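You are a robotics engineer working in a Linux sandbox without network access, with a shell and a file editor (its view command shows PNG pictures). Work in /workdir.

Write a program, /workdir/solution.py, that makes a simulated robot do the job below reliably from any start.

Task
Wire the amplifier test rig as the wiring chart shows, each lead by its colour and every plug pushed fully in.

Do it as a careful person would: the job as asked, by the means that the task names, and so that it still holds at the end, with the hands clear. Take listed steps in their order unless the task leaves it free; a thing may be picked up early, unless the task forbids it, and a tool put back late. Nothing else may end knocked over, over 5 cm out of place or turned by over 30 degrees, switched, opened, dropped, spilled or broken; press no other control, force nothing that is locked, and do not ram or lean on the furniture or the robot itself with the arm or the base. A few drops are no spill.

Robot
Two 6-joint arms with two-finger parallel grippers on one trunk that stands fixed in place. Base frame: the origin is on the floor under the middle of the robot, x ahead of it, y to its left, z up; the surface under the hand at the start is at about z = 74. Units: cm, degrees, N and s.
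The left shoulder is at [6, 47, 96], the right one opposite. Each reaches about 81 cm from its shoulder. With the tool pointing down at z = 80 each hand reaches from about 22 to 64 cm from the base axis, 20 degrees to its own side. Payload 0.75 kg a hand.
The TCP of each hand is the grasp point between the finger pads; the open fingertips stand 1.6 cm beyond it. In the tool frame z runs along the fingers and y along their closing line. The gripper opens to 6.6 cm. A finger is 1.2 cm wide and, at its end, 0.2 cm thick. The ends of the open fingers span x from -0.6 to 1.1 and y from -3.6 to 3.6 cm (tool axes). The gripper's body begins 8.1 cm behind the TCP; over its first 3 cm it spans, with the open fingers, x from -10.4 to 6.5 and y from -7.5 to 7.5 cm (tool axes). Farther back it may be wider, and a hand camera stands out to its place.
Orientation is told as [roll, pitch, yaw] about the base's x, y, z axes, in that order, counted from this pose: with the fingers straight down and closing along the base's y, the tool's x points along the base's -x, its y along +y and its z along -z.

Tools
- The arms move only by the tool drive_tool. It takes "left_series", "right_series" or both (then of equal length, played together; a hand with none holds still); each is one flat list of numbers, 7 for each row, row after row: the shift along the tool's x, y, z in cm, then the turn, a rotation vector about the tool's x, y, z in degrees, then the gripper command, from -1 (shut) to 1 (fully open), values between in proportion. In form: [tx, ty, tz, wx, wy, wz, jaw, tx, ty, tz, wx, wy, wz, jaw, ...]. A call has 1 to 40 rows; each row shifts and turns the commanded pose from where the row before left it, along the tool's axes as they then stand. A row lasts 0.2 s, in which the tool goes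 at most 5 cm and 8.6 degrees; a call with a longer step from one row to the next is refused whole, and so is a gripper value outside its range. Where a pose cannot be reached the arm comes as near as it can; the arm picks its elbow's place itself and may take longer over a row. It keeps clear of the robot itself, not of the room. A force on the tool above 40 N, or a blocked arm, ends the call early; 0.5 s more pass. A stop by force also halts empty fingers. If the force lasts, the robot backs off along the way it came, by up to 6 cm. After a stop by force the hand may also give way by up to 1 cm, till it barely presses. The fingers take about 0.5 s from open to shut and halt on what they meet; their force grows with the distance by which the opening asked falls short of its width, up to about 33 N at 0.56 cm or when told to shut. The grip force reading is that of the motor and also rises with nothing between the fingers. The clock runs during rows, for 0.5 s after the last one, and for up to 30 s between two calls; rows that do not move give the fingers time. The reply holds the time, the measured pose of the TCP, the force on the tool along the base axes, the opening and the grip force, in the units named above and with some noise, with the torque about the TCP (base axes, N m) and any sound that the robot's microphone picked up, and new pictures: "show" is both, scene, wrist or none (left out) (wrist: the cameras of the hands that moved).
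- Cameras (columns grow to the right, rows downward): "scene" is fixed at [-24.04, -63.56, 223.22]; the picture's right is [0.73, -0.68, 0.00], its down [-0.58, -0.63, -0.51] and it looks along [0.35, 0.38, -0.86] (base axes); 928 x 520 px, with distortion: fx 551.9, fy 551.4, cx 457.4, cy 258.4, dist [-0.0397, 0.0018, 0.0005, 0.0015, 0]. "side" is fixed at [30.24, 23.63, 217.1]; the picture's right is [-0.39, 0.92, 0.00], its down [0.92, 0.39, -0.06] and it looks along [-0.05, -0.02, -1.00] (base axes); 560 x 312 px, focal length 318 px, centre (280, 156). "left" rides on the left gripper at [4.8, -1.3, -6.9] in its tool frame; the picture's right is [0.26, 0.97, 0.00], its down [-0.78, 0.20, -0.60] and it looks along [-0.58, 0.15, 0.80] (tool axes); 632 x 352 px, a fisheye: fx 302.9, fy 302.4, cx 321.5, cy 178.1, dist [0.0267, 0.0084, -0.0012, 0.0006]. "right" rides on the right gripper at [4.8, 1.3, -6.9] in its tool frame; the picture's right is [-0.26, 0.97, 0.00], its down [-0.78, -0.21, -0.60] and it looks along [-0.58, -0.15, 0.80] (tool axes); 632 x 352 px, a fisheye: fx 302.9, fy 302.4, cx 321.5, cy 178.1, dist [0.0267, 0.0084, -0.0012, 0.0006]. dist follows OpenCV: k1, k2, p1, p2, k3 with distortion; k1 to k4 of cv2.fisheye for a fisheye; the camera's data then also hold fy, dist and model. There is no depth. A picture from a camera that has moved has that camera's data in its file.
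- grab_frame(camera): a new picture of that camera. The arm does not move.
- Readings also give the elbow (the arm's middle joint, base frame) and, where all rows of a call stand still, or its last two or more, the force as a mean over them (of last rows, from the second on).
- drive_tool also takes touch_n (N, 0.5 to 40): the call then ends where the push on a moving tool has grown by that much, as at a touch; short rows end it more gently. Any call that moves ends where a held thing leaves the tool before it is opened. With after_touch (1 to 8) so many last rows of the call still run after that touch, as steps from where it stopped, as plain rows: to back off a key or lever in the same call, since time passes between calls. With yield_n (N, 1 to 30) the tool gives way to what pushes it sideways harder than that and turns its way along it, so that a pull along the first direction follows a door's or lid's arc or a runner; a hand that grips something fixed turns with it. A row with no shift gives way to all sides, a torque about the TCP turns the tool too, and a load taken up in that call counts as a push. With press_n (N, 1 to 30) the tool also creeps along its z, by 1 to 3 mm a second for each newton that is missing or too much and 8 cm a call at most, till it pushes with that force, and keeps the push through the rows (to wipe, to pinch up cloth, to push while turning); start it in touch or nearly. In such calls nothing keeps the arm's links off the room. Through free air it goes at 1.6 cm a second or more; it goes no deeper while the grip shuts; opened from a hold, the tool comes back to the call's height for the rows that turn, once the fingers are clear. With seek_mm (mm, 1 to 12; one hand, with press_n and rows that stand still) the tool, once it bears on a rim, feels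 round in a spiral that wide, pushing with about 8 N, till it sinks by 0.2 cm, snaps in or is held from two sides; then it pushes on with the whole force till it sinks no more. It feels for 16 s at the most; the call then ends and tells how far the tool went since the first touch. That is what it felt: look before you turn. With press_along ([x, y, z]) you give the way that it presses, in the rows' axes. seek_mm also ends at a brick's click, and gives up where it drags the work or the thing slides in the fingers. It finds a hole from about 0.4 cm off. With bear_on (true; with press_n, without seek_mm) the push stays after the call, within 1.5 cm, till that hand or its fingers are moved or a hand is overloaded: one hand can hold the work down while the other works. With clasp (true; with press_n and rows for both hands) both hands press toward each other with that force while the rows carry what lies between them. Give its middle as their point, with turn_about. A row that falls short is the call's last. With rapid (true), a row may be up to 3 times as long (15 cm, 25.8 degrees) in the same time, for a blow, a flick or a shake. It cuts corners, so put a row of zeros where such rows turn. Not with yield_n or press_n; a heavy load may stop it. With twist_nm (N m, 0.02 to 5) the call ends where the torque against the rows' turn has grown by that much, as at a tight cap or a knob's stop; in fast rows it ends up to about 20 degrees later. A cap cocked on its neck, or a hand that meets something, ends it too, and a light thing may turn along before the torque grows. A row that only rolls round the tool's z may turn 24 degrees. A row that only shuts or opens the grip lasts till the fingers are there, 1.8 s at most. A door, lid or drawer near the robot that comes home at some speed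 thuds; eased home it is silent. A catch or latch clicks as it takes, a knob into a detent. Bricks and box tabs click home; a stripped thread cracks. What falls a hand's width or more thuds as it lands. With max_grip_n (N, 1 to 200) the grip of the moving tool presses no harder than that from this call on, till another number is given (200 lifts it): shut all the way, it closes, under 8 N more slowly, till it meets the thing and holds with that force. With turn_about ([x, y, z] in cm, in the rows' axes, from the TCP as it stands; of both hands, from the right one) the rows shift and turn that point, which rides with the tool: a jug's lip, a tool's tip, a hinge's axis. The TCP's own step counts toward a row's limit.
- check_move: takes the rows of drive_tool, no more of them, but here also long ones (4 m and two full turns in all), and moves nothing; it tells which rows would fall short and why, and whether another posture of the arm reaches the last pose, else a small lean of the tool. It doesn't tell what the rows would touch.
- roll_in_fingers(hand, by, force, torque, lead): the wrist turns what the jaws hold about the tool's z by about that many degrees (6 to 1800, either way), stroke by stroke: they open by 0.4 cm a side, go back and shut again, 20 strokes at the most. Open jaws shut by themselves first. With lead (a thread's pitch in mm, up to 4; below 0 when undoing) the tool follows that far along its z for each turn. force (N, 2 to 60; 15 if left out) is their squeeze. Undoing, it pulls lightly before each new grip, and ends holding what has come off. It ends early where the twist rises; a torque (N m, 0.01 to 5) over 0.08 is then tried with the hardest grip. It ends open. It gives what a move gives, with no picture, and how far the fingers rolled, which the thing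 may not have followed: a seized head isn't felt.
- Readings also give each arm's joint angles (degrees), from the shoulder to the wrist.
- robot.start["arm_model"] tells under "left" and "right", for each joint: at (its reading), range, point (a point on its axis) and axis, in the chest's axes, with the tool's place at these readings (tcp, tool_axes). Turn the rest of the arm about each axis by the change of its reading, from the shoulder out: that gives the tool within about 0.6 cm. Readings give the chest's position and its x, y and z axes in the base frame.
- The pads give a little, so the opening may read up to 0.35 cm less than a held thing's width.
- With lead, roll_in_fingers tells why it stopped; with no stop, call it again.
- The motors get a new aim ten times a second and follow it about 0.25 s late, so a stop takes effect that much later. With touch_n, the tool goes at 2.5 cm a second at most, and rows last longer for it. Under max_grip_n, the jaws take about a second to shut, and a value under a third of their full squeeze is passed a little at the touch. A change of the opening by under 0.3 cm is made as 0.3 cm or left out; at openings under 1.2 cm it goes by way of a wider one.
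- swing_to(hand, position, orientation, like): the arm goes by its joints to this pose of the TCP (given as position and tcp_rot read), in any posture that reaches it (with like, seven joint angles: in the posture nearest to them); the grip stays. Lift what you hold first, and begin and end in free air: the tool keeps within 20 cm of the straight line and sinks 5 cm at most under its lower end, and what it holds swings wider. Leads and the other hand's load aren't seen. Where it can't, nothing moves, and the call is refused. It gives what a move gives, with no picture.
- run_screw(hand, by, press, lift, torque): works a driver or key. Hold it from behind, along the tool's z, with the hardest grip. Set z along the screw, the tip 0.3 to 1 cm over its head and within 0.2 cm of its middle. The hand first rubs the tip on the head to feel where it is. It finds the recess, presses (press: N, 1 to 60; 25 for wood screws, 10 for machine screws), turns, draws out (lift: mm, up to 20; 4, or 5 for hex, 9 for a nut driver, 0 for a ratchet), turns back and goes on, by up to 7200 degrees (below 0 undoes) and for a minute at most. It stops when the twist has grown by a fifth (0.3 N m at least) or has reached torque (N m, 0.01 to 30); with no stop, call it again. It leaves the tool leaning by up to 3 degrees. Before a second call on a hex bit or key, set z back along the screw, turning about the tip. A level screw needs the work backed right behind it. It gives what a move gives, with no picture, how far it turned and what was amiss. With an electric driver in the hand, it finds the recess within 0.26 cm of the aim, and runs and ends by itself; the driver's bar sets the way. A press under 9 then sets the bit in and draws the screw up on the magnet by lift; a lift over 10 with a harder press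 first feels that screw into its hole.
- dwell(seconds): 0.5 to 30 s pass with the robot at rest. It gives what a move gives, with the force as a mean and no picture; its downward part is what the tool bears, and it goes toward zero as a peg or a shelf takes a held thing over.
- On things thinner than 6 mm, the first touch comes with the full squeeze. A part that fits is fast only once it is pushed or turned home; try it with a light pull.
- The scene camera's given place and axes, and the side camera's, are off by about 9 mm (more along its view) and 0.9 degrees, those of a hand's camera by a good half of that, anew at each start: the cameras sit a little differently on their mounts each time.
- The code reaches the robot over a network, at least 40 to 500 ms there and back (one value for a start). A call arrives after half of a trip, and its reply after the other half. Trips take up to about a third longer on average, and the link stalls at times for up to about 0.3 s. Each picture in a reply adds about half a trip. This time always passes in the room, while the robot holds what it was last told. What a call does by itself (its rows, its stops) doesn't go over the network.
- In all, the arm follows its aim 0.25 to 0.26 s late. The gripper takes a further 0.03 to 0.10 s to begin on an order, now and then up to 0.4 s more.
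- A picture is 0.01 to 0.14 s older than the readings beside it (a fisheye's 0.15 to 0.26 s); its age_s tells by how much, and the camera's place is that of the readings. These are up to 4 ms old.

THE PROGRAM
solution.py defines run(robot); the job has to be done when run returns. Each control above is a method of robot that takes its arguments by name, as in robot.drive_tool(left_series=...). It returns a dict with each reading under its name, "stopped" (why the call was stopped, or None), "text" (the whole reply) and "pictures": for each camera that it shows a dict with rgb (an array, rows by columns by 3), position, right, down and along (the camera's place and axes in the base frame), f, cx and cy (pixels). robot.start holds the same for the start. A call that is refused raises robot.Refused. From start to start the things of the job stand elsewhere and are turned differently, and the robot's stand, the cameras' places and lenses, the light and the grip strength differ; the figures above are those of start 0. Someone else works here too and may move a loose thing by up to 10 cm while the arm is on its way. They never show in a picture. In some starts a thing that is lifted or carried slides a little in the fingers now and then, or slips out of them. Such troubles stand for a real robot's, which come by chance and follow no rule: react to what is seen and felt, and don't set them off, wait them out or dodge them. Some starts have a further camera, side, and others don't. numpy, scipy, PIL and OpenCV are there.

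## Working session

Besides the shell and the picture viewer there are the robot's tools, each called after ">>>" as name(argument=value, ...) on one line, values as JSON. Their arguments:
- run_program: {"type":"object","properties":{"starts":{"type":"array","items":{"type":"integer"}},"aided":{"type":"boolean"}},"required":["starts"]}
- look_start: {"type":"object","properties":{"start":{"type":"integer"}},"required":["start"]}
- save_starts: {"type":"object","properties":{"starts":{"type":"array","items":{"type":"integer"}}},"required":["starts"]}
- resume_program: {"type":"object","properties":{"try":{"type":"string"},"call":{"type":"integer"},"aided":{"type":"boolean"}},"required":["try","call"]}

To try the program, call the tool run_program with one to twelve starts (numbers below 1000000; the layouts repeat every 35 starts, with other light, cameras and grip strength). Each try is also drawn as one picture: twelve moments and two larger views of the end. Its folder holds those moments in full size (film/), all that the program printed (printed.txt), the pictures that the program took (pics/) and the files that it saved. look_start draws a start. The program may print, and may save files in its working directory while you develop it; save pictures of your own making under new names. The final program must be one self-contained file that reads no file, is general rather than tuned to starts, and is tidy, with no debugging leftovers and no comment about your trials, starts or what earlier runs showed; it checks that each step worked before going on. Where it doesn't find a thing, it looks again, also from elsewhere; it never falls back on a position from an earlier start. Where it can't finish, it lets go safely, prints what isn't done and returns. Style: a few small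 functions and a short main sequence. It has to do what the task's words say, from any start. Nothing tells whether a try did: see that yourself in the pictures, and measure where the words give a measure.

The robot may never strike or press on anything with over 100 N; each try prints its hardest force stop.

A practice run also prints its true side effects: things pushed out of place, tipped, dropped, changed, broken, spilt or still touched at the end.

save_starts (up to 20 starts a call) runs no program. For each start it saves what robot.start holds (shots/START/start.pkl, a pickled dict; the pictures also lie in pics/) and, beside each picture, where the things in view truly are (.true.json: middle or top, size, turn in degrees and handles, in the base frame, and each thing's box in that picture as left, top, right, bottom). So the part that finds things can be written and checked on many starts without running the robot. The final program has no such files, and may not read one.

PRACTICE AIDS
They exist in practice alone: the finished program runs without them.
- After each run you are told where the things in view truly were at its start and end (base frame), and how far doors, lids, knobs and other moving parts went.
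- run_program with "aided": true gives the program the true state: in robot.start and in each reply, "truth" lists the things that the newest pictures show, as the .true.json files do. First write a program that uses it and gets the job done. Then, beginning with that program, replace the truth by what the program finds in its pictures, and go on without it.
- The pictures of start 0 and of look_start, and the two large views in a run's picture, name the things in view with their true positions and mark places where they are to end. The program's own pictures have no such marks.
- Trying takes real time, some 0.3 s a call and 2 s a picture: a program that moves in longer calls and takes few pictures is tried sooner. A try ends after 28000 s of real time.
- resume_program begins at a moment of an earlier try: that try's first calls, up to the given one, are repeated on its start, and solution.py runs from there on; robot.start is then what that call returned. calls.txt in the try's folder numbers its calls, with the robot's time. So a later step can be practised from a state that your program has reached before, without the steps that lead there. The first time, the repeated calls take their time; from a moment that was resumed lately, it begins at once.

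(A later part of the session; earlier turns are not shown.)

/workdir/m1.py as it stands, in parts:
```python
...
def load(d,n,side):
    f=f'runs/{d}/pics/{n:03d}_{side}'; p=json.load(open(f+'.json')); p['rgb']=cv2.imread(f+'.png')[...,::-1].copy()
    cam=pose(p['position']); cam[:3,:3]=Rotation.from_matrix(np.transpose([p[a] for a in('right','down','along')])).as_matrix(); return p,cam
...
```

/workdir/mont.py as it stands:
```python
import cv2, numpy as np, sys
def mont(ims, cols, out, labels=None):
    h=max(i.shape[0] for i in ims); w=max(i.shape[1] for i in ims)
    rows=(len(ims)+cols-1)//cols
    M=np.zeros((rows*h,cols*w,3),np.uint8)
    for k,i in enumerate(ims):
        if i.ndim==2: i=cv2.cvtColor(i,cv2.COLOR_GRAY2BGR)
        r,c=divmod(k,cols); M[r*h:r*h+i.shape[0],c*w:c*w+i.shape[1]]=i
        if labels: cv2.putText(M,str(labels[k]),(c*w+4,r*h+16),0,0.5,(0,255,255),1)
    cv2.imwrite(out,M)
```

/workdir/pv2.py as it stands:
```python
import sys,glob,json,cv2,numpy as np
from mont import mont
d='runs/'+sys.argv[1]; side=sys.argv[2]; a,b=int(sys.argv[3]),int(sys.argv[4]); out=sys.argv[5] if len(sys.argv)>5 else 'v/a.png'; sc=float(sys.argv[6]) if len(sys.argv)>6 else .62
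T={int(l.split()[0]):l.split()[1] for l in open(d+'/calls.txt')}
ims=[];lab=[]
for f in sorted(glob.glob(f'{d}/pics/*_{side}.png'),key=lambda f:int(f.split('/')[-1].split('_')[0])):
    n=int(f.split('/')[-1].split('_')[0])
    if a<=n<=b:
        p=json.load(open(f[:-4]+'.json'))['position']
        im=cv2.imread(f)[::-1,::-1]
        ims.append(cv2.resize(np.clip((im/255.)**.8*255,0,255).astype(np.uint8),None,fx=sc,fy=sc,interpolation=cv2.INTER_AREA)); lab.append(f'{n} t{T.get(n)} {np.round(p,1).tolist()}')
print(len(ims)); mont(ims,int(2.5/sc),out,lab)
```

```bash
cd /workdir && cat > g5.py <<'E'
import sys,glob,cv2,numpy as np,json
from mont import mont
run=sys.argv[1]; ims=[];lab=[]
for d in sorted(glob.glob(f'runs/{run}_start*')):
    F=sorted(glob.glob(d+'/pics/*_right.png'),key=lambda f:int(f.split('/')[-1].split('_')[0]))
    hits=[f for f in F if 90.6<json.load(open(f[:-4]+'.json'))['position'][2]<95.5]
    f=hits[-2]
    a=cv2.imread(f)[::-1,::-1][150:,100:480]
    ims.append(cv2.resize(np.clip((a/255.)**.7*255,0,255).astype(np.uint8),None,fx=1.35,fy=1.35,interpolation=cv2.INTER_CUBIC)); lab.append(d.split('start')[1]+' '+f.split('/')[-1])
mont(ims,3,'v/a.png',lab)
ims=[];lab=[]
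for d in sorted(glob.glob(f'runs/{run}_start*')):
    F=sorted(glob.glob(d+'/pics/*_left.png'),key=lambda f:int(f.split('/')[-1].split('_')[0]))
    hits=[f for f in F if 90.6<json.load(open(f[:-4]+'.json'))['position'][2]<95.5]
    f=hits[-1]
    a=cv2.imread(f)[::-1,::-1][90:,:560]
    ims.append(cv2.resize(np.clip((a/255.)**.7*255,0,255).astype(np.uint8),None,fx=.92,fy=.92,interpolation=cv2.INTER_AREA)); lab.append(d.split('start')[1]+' '+f.split('/')[-1])
mont(ims,3,'v/b.png',lab)
E
python g5.py 056
```

```text
(no output)
```

View /workdir/v/a.png

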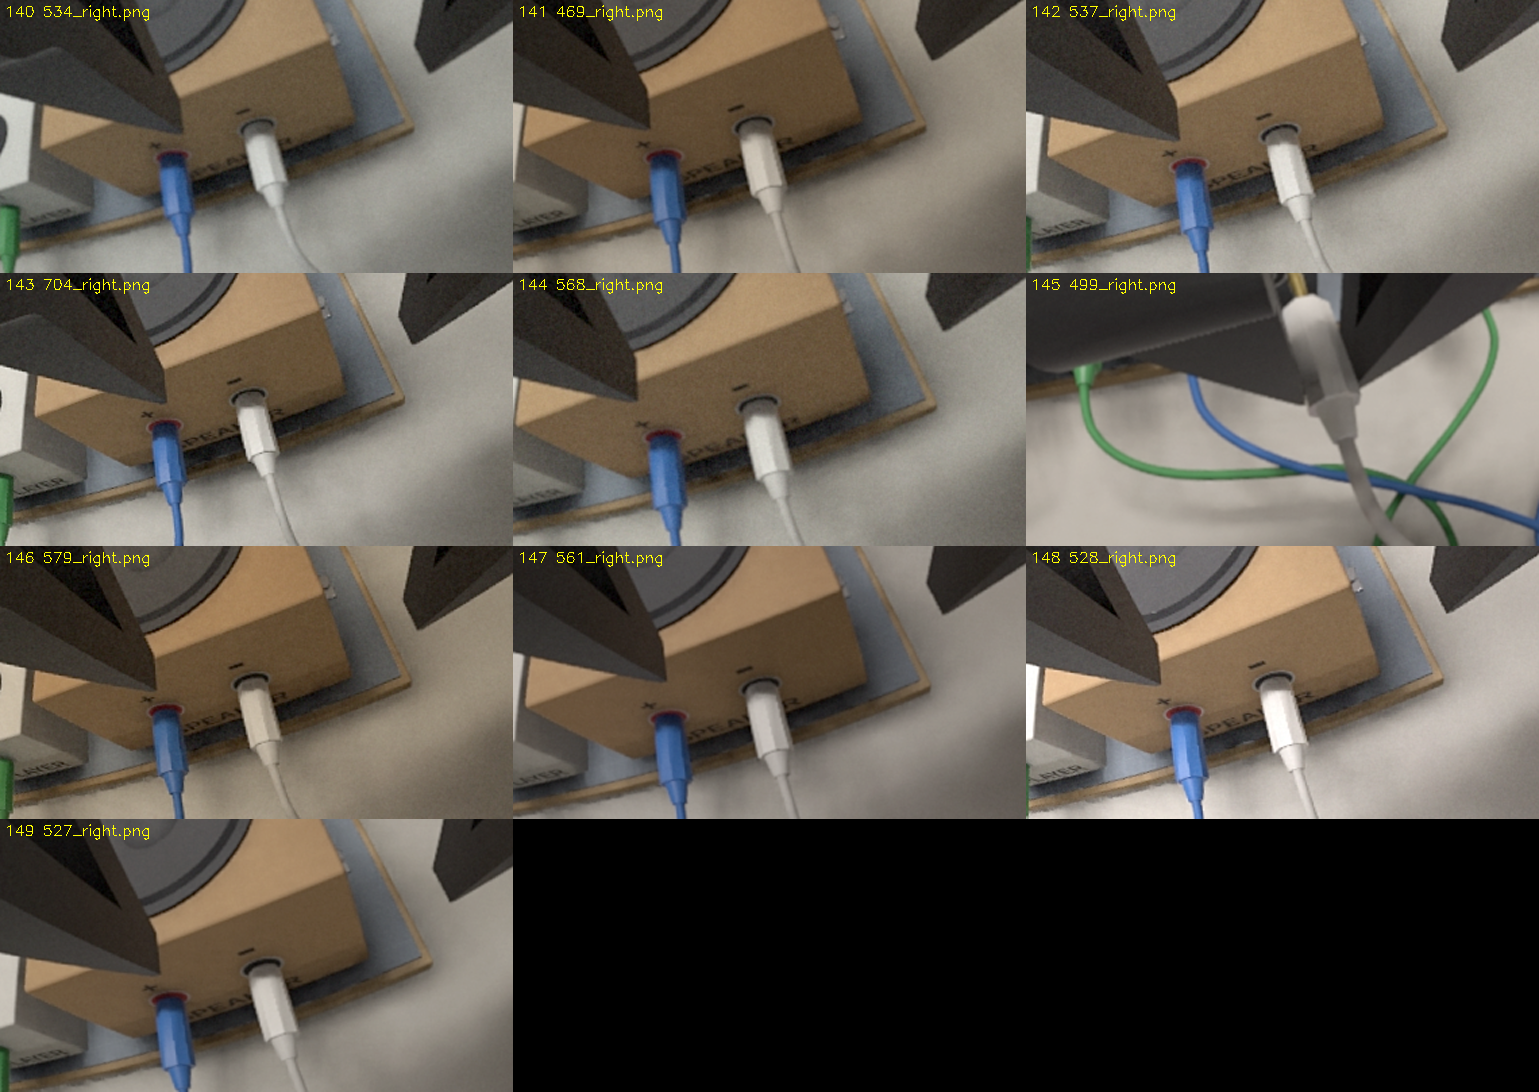

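View /workdir/v/b.png

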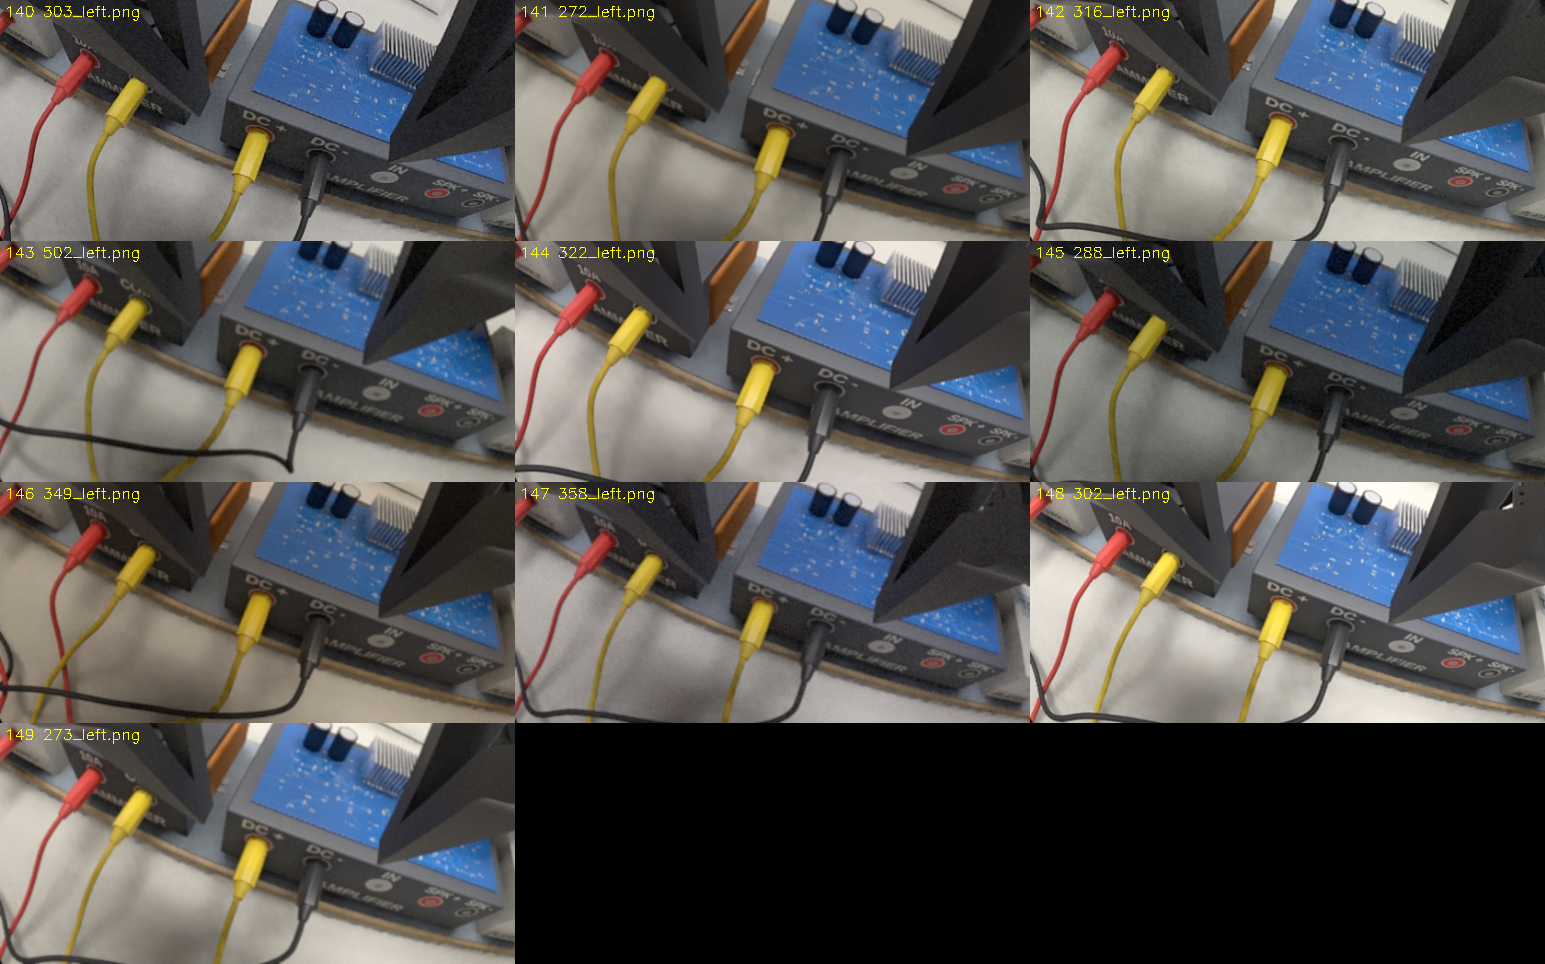

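```bash
cd /workdir && python pv2.py 056_start145 right 455 520 v/a.png .62; python pv2.py 056_start143 left 60 510 v/b.png .4; grep -v "drive_tool$\|check_move$\|swing_to$" runs/056_start14*/calls.txt | head -40
```

```text
10
67
```

View /workdir/v/a.png

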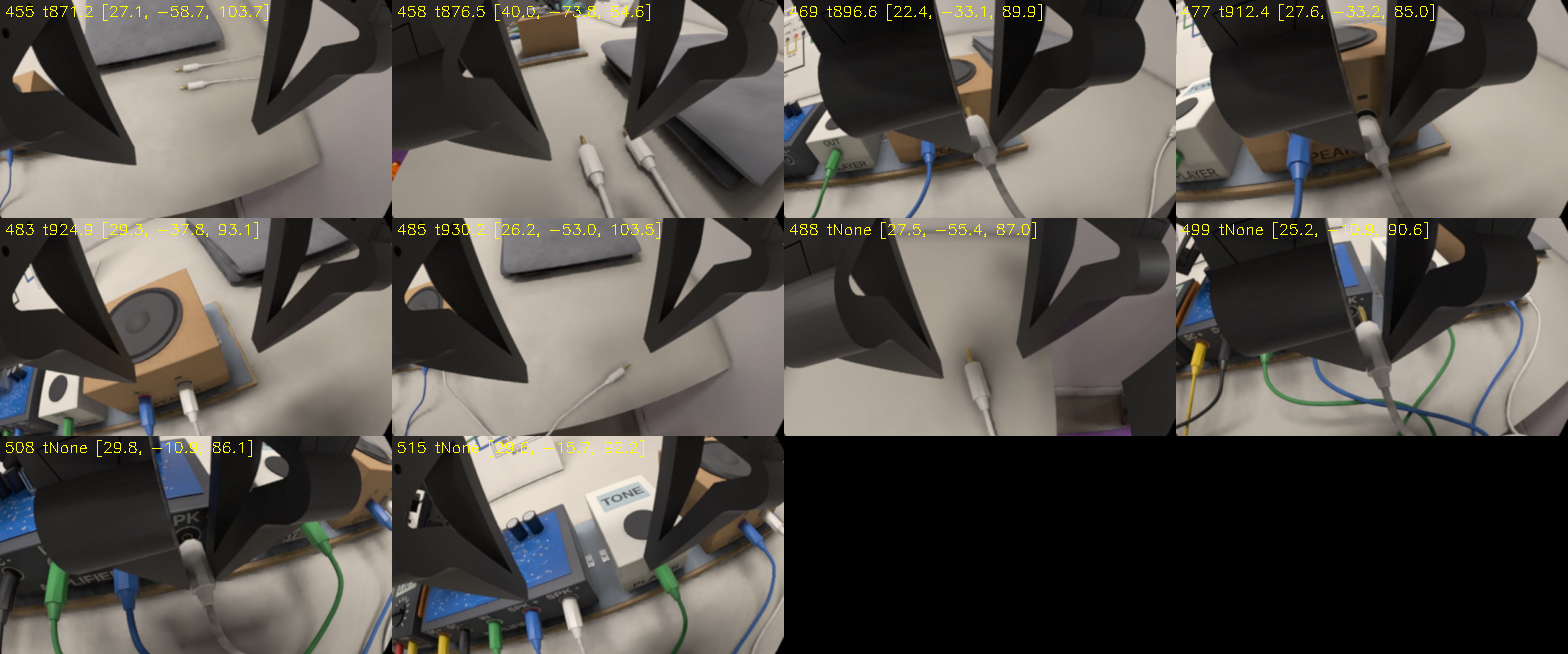

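View /workdir/v/b.png

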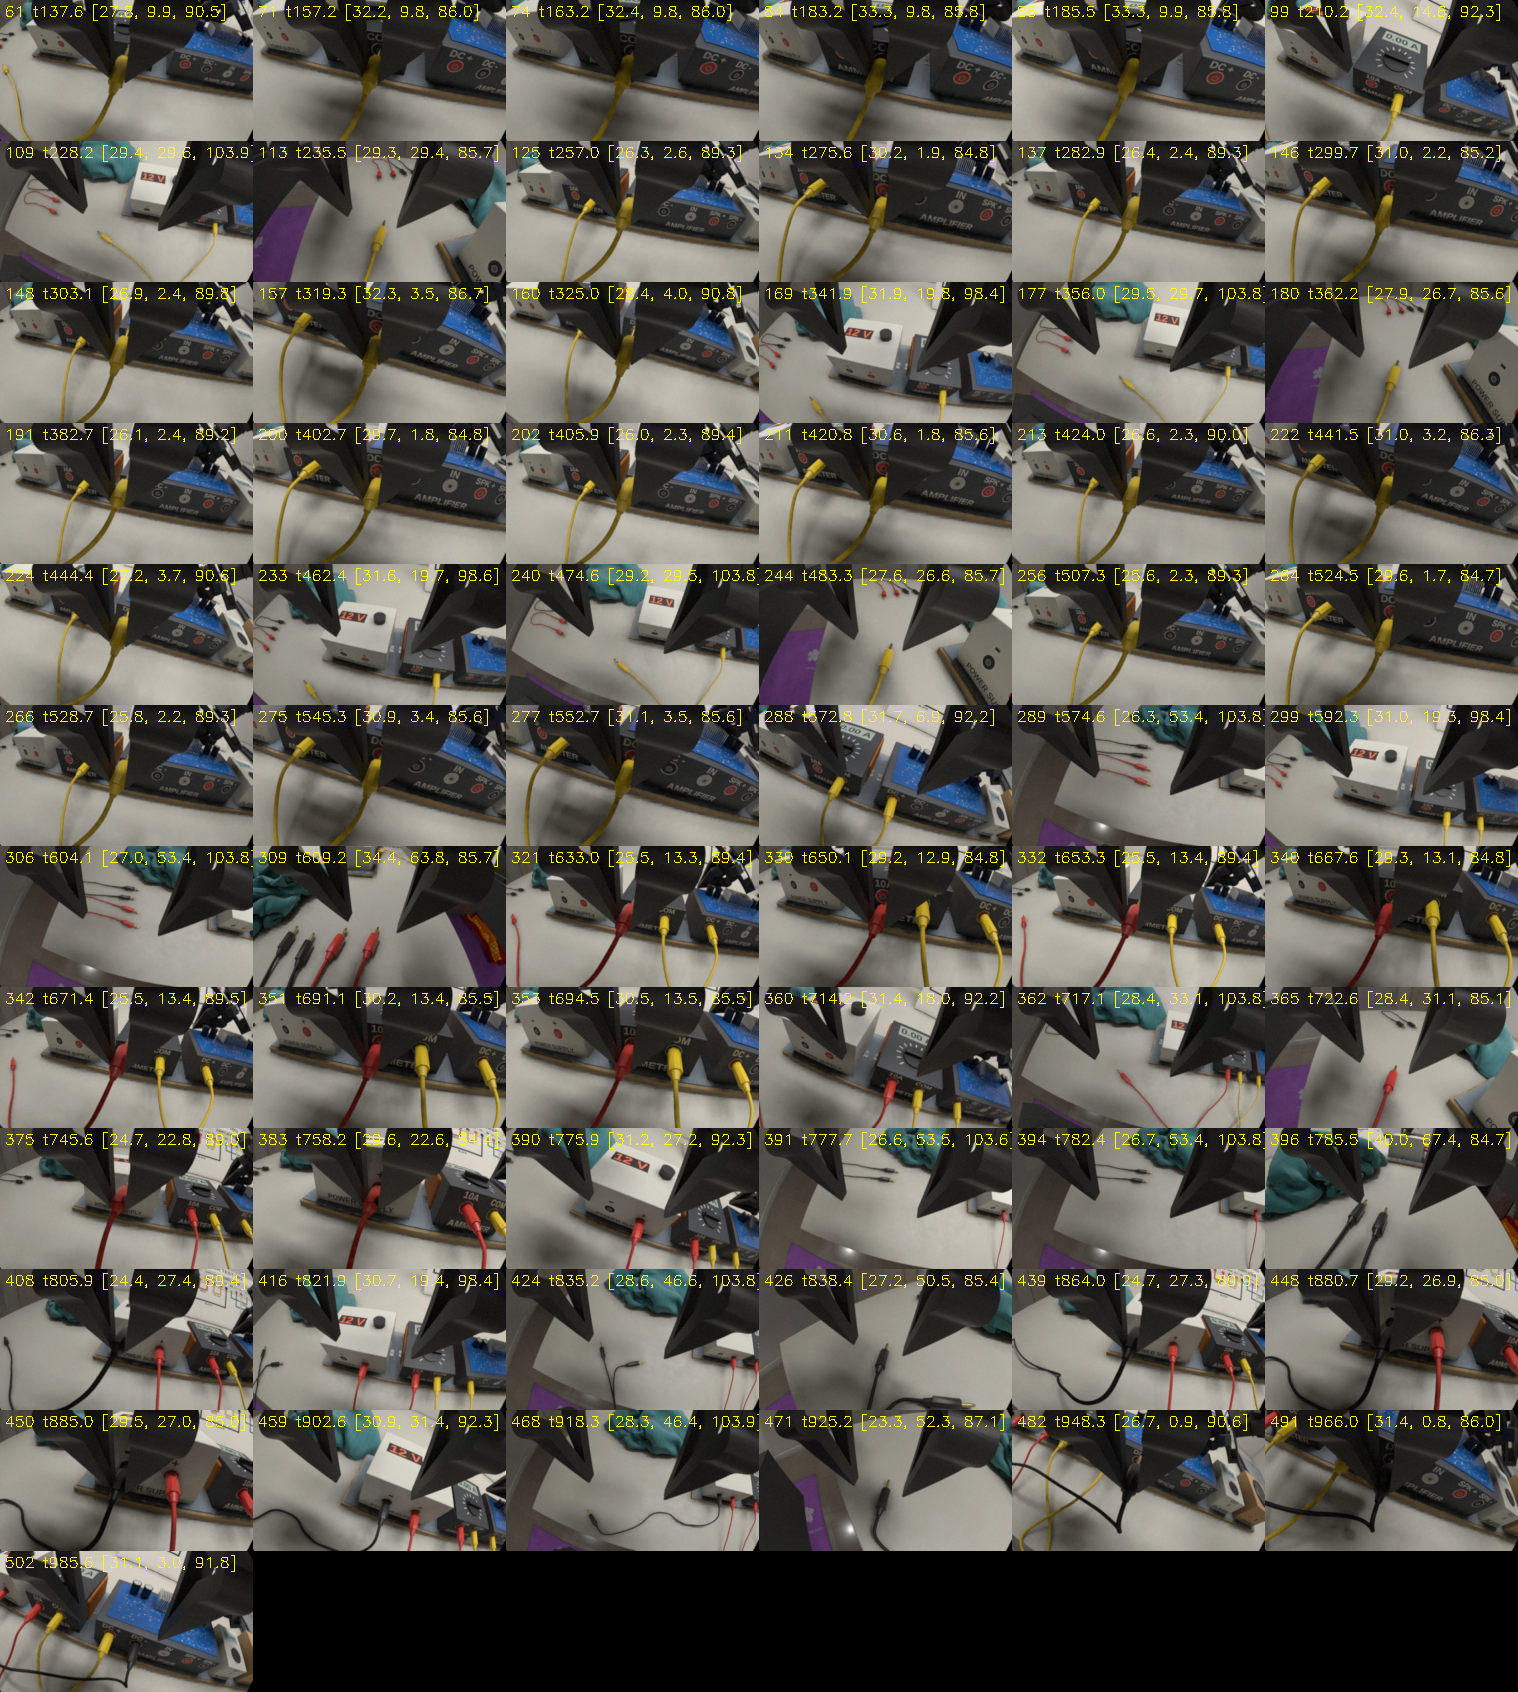

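```bash
cd /workdir && cat > g6.py <<'E'
import sys,glob,cv2,numpy as np,json
from mont import mont
run=sys.argv[1]; ims=[];lab=[]
num=lambda f:int(f.split('/')[-1].split('_')[0])
for d in sorted(glob.glob(f'runs/{run}_start*')):
    out=[]
    for side in ('left','right'):
        F=sorted(glob.glob(d+f'/pics/*_{side}.png'),key=num)
        J=[json.load(open(f[:-4]+'.json')) for f in F]
        out.append((side,'relocate',[num(f) for f,j in zip(F,J) if 97.5<j['position'][2]<99.3 and num(f)>30]))
        if side=='left':
            hits=[(j['position'][1],f) for f,j in zip(F,J) if 91.2<j['position'][2]<95.5 and num(f)>60]
            f=max(hits)[1]
            a=cv2.imread(f)[::-1,::-1][130:,150:530]
            ims.append(cv2.resize(np.clip((a/255.)**.7*255,0,255).astype(np.uint8),None,fx=1.35,fy=1.35,interpolation=cv2.INTER_CUBIC)); lab.append(d.split('start')[1]+' '+f.split('/')[-1])
    print(d,out)
mont(ims,3,'v/a.png',lab)
E
python g6.py 056; cmp solution.py runs/056_start149/solution.py && echo same; grep -n "open(\|truth\|pickle\|imwrite\|np.load" solution.py
```

```text
runs/056_start140 [('left', 'relocate', [233, 370, 589]), ('right', 'relocate', [356])]
runs/056_start141 [('left', 'relocate', [519]), ('right', 'relocate', [])]
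runs/056_start142 [('left', 'relocate', [276, 499, 591]), ('right', 'relocate', [])]
runs/056_start143 [('left', 'relocate', [169, 233, 299, 416, 739, 756, 771]), ('right', 'relocate', [])]
runs/056_start144 [('left', 'relocate', [248, 530, 631]), ('right', 'relocate', [378])]
runs/056_start145 [('left', 'relocate', [520, 539]), ('right', 'relocate', [])]
runs/056_start146 [('left', 'relocate', [245, 632]), ('right', 'relocate', [])]
runs/056_start147 [('left', 'relocate', [607, 620, 634]), ('right', 'relocate', [])]
runs/056_start148 [('left', 'relocate', [541, 592]), ('right', 'relocate', [])]
runs/056_start149 [('left', 'relocate', [541, 597]), ('right', 'relocate', [])]
same
```

View /workdir/v/a.png

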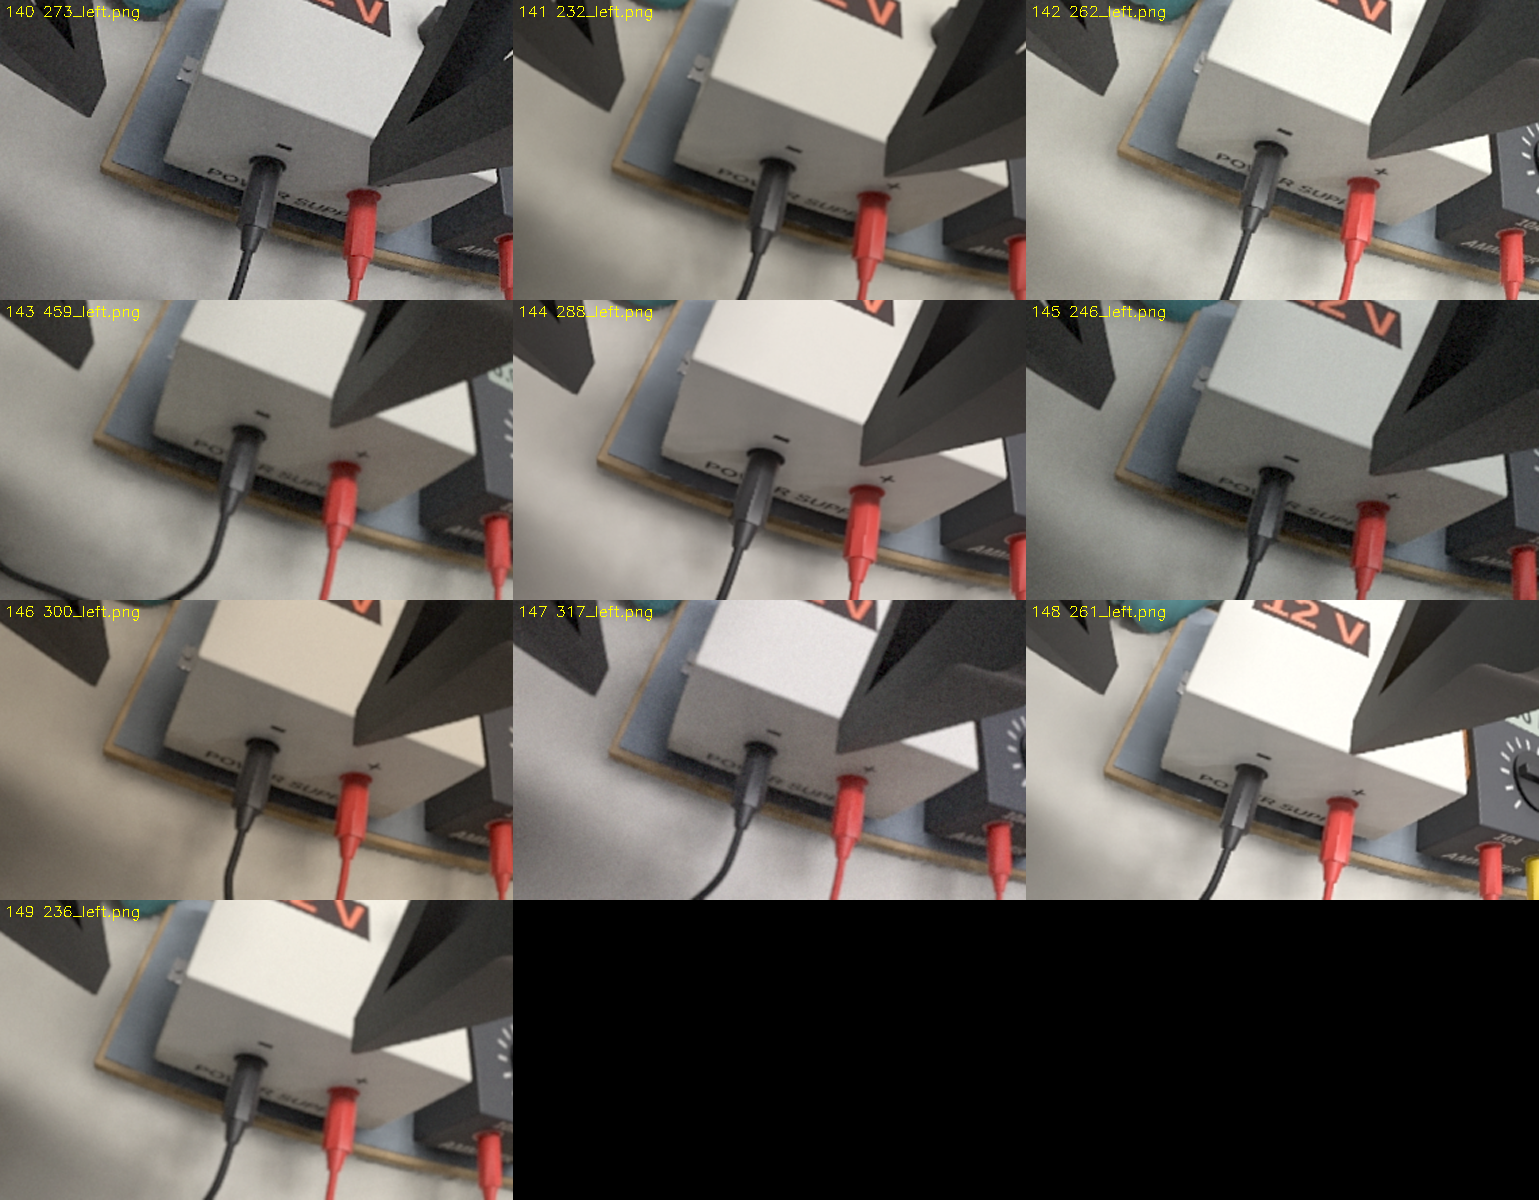

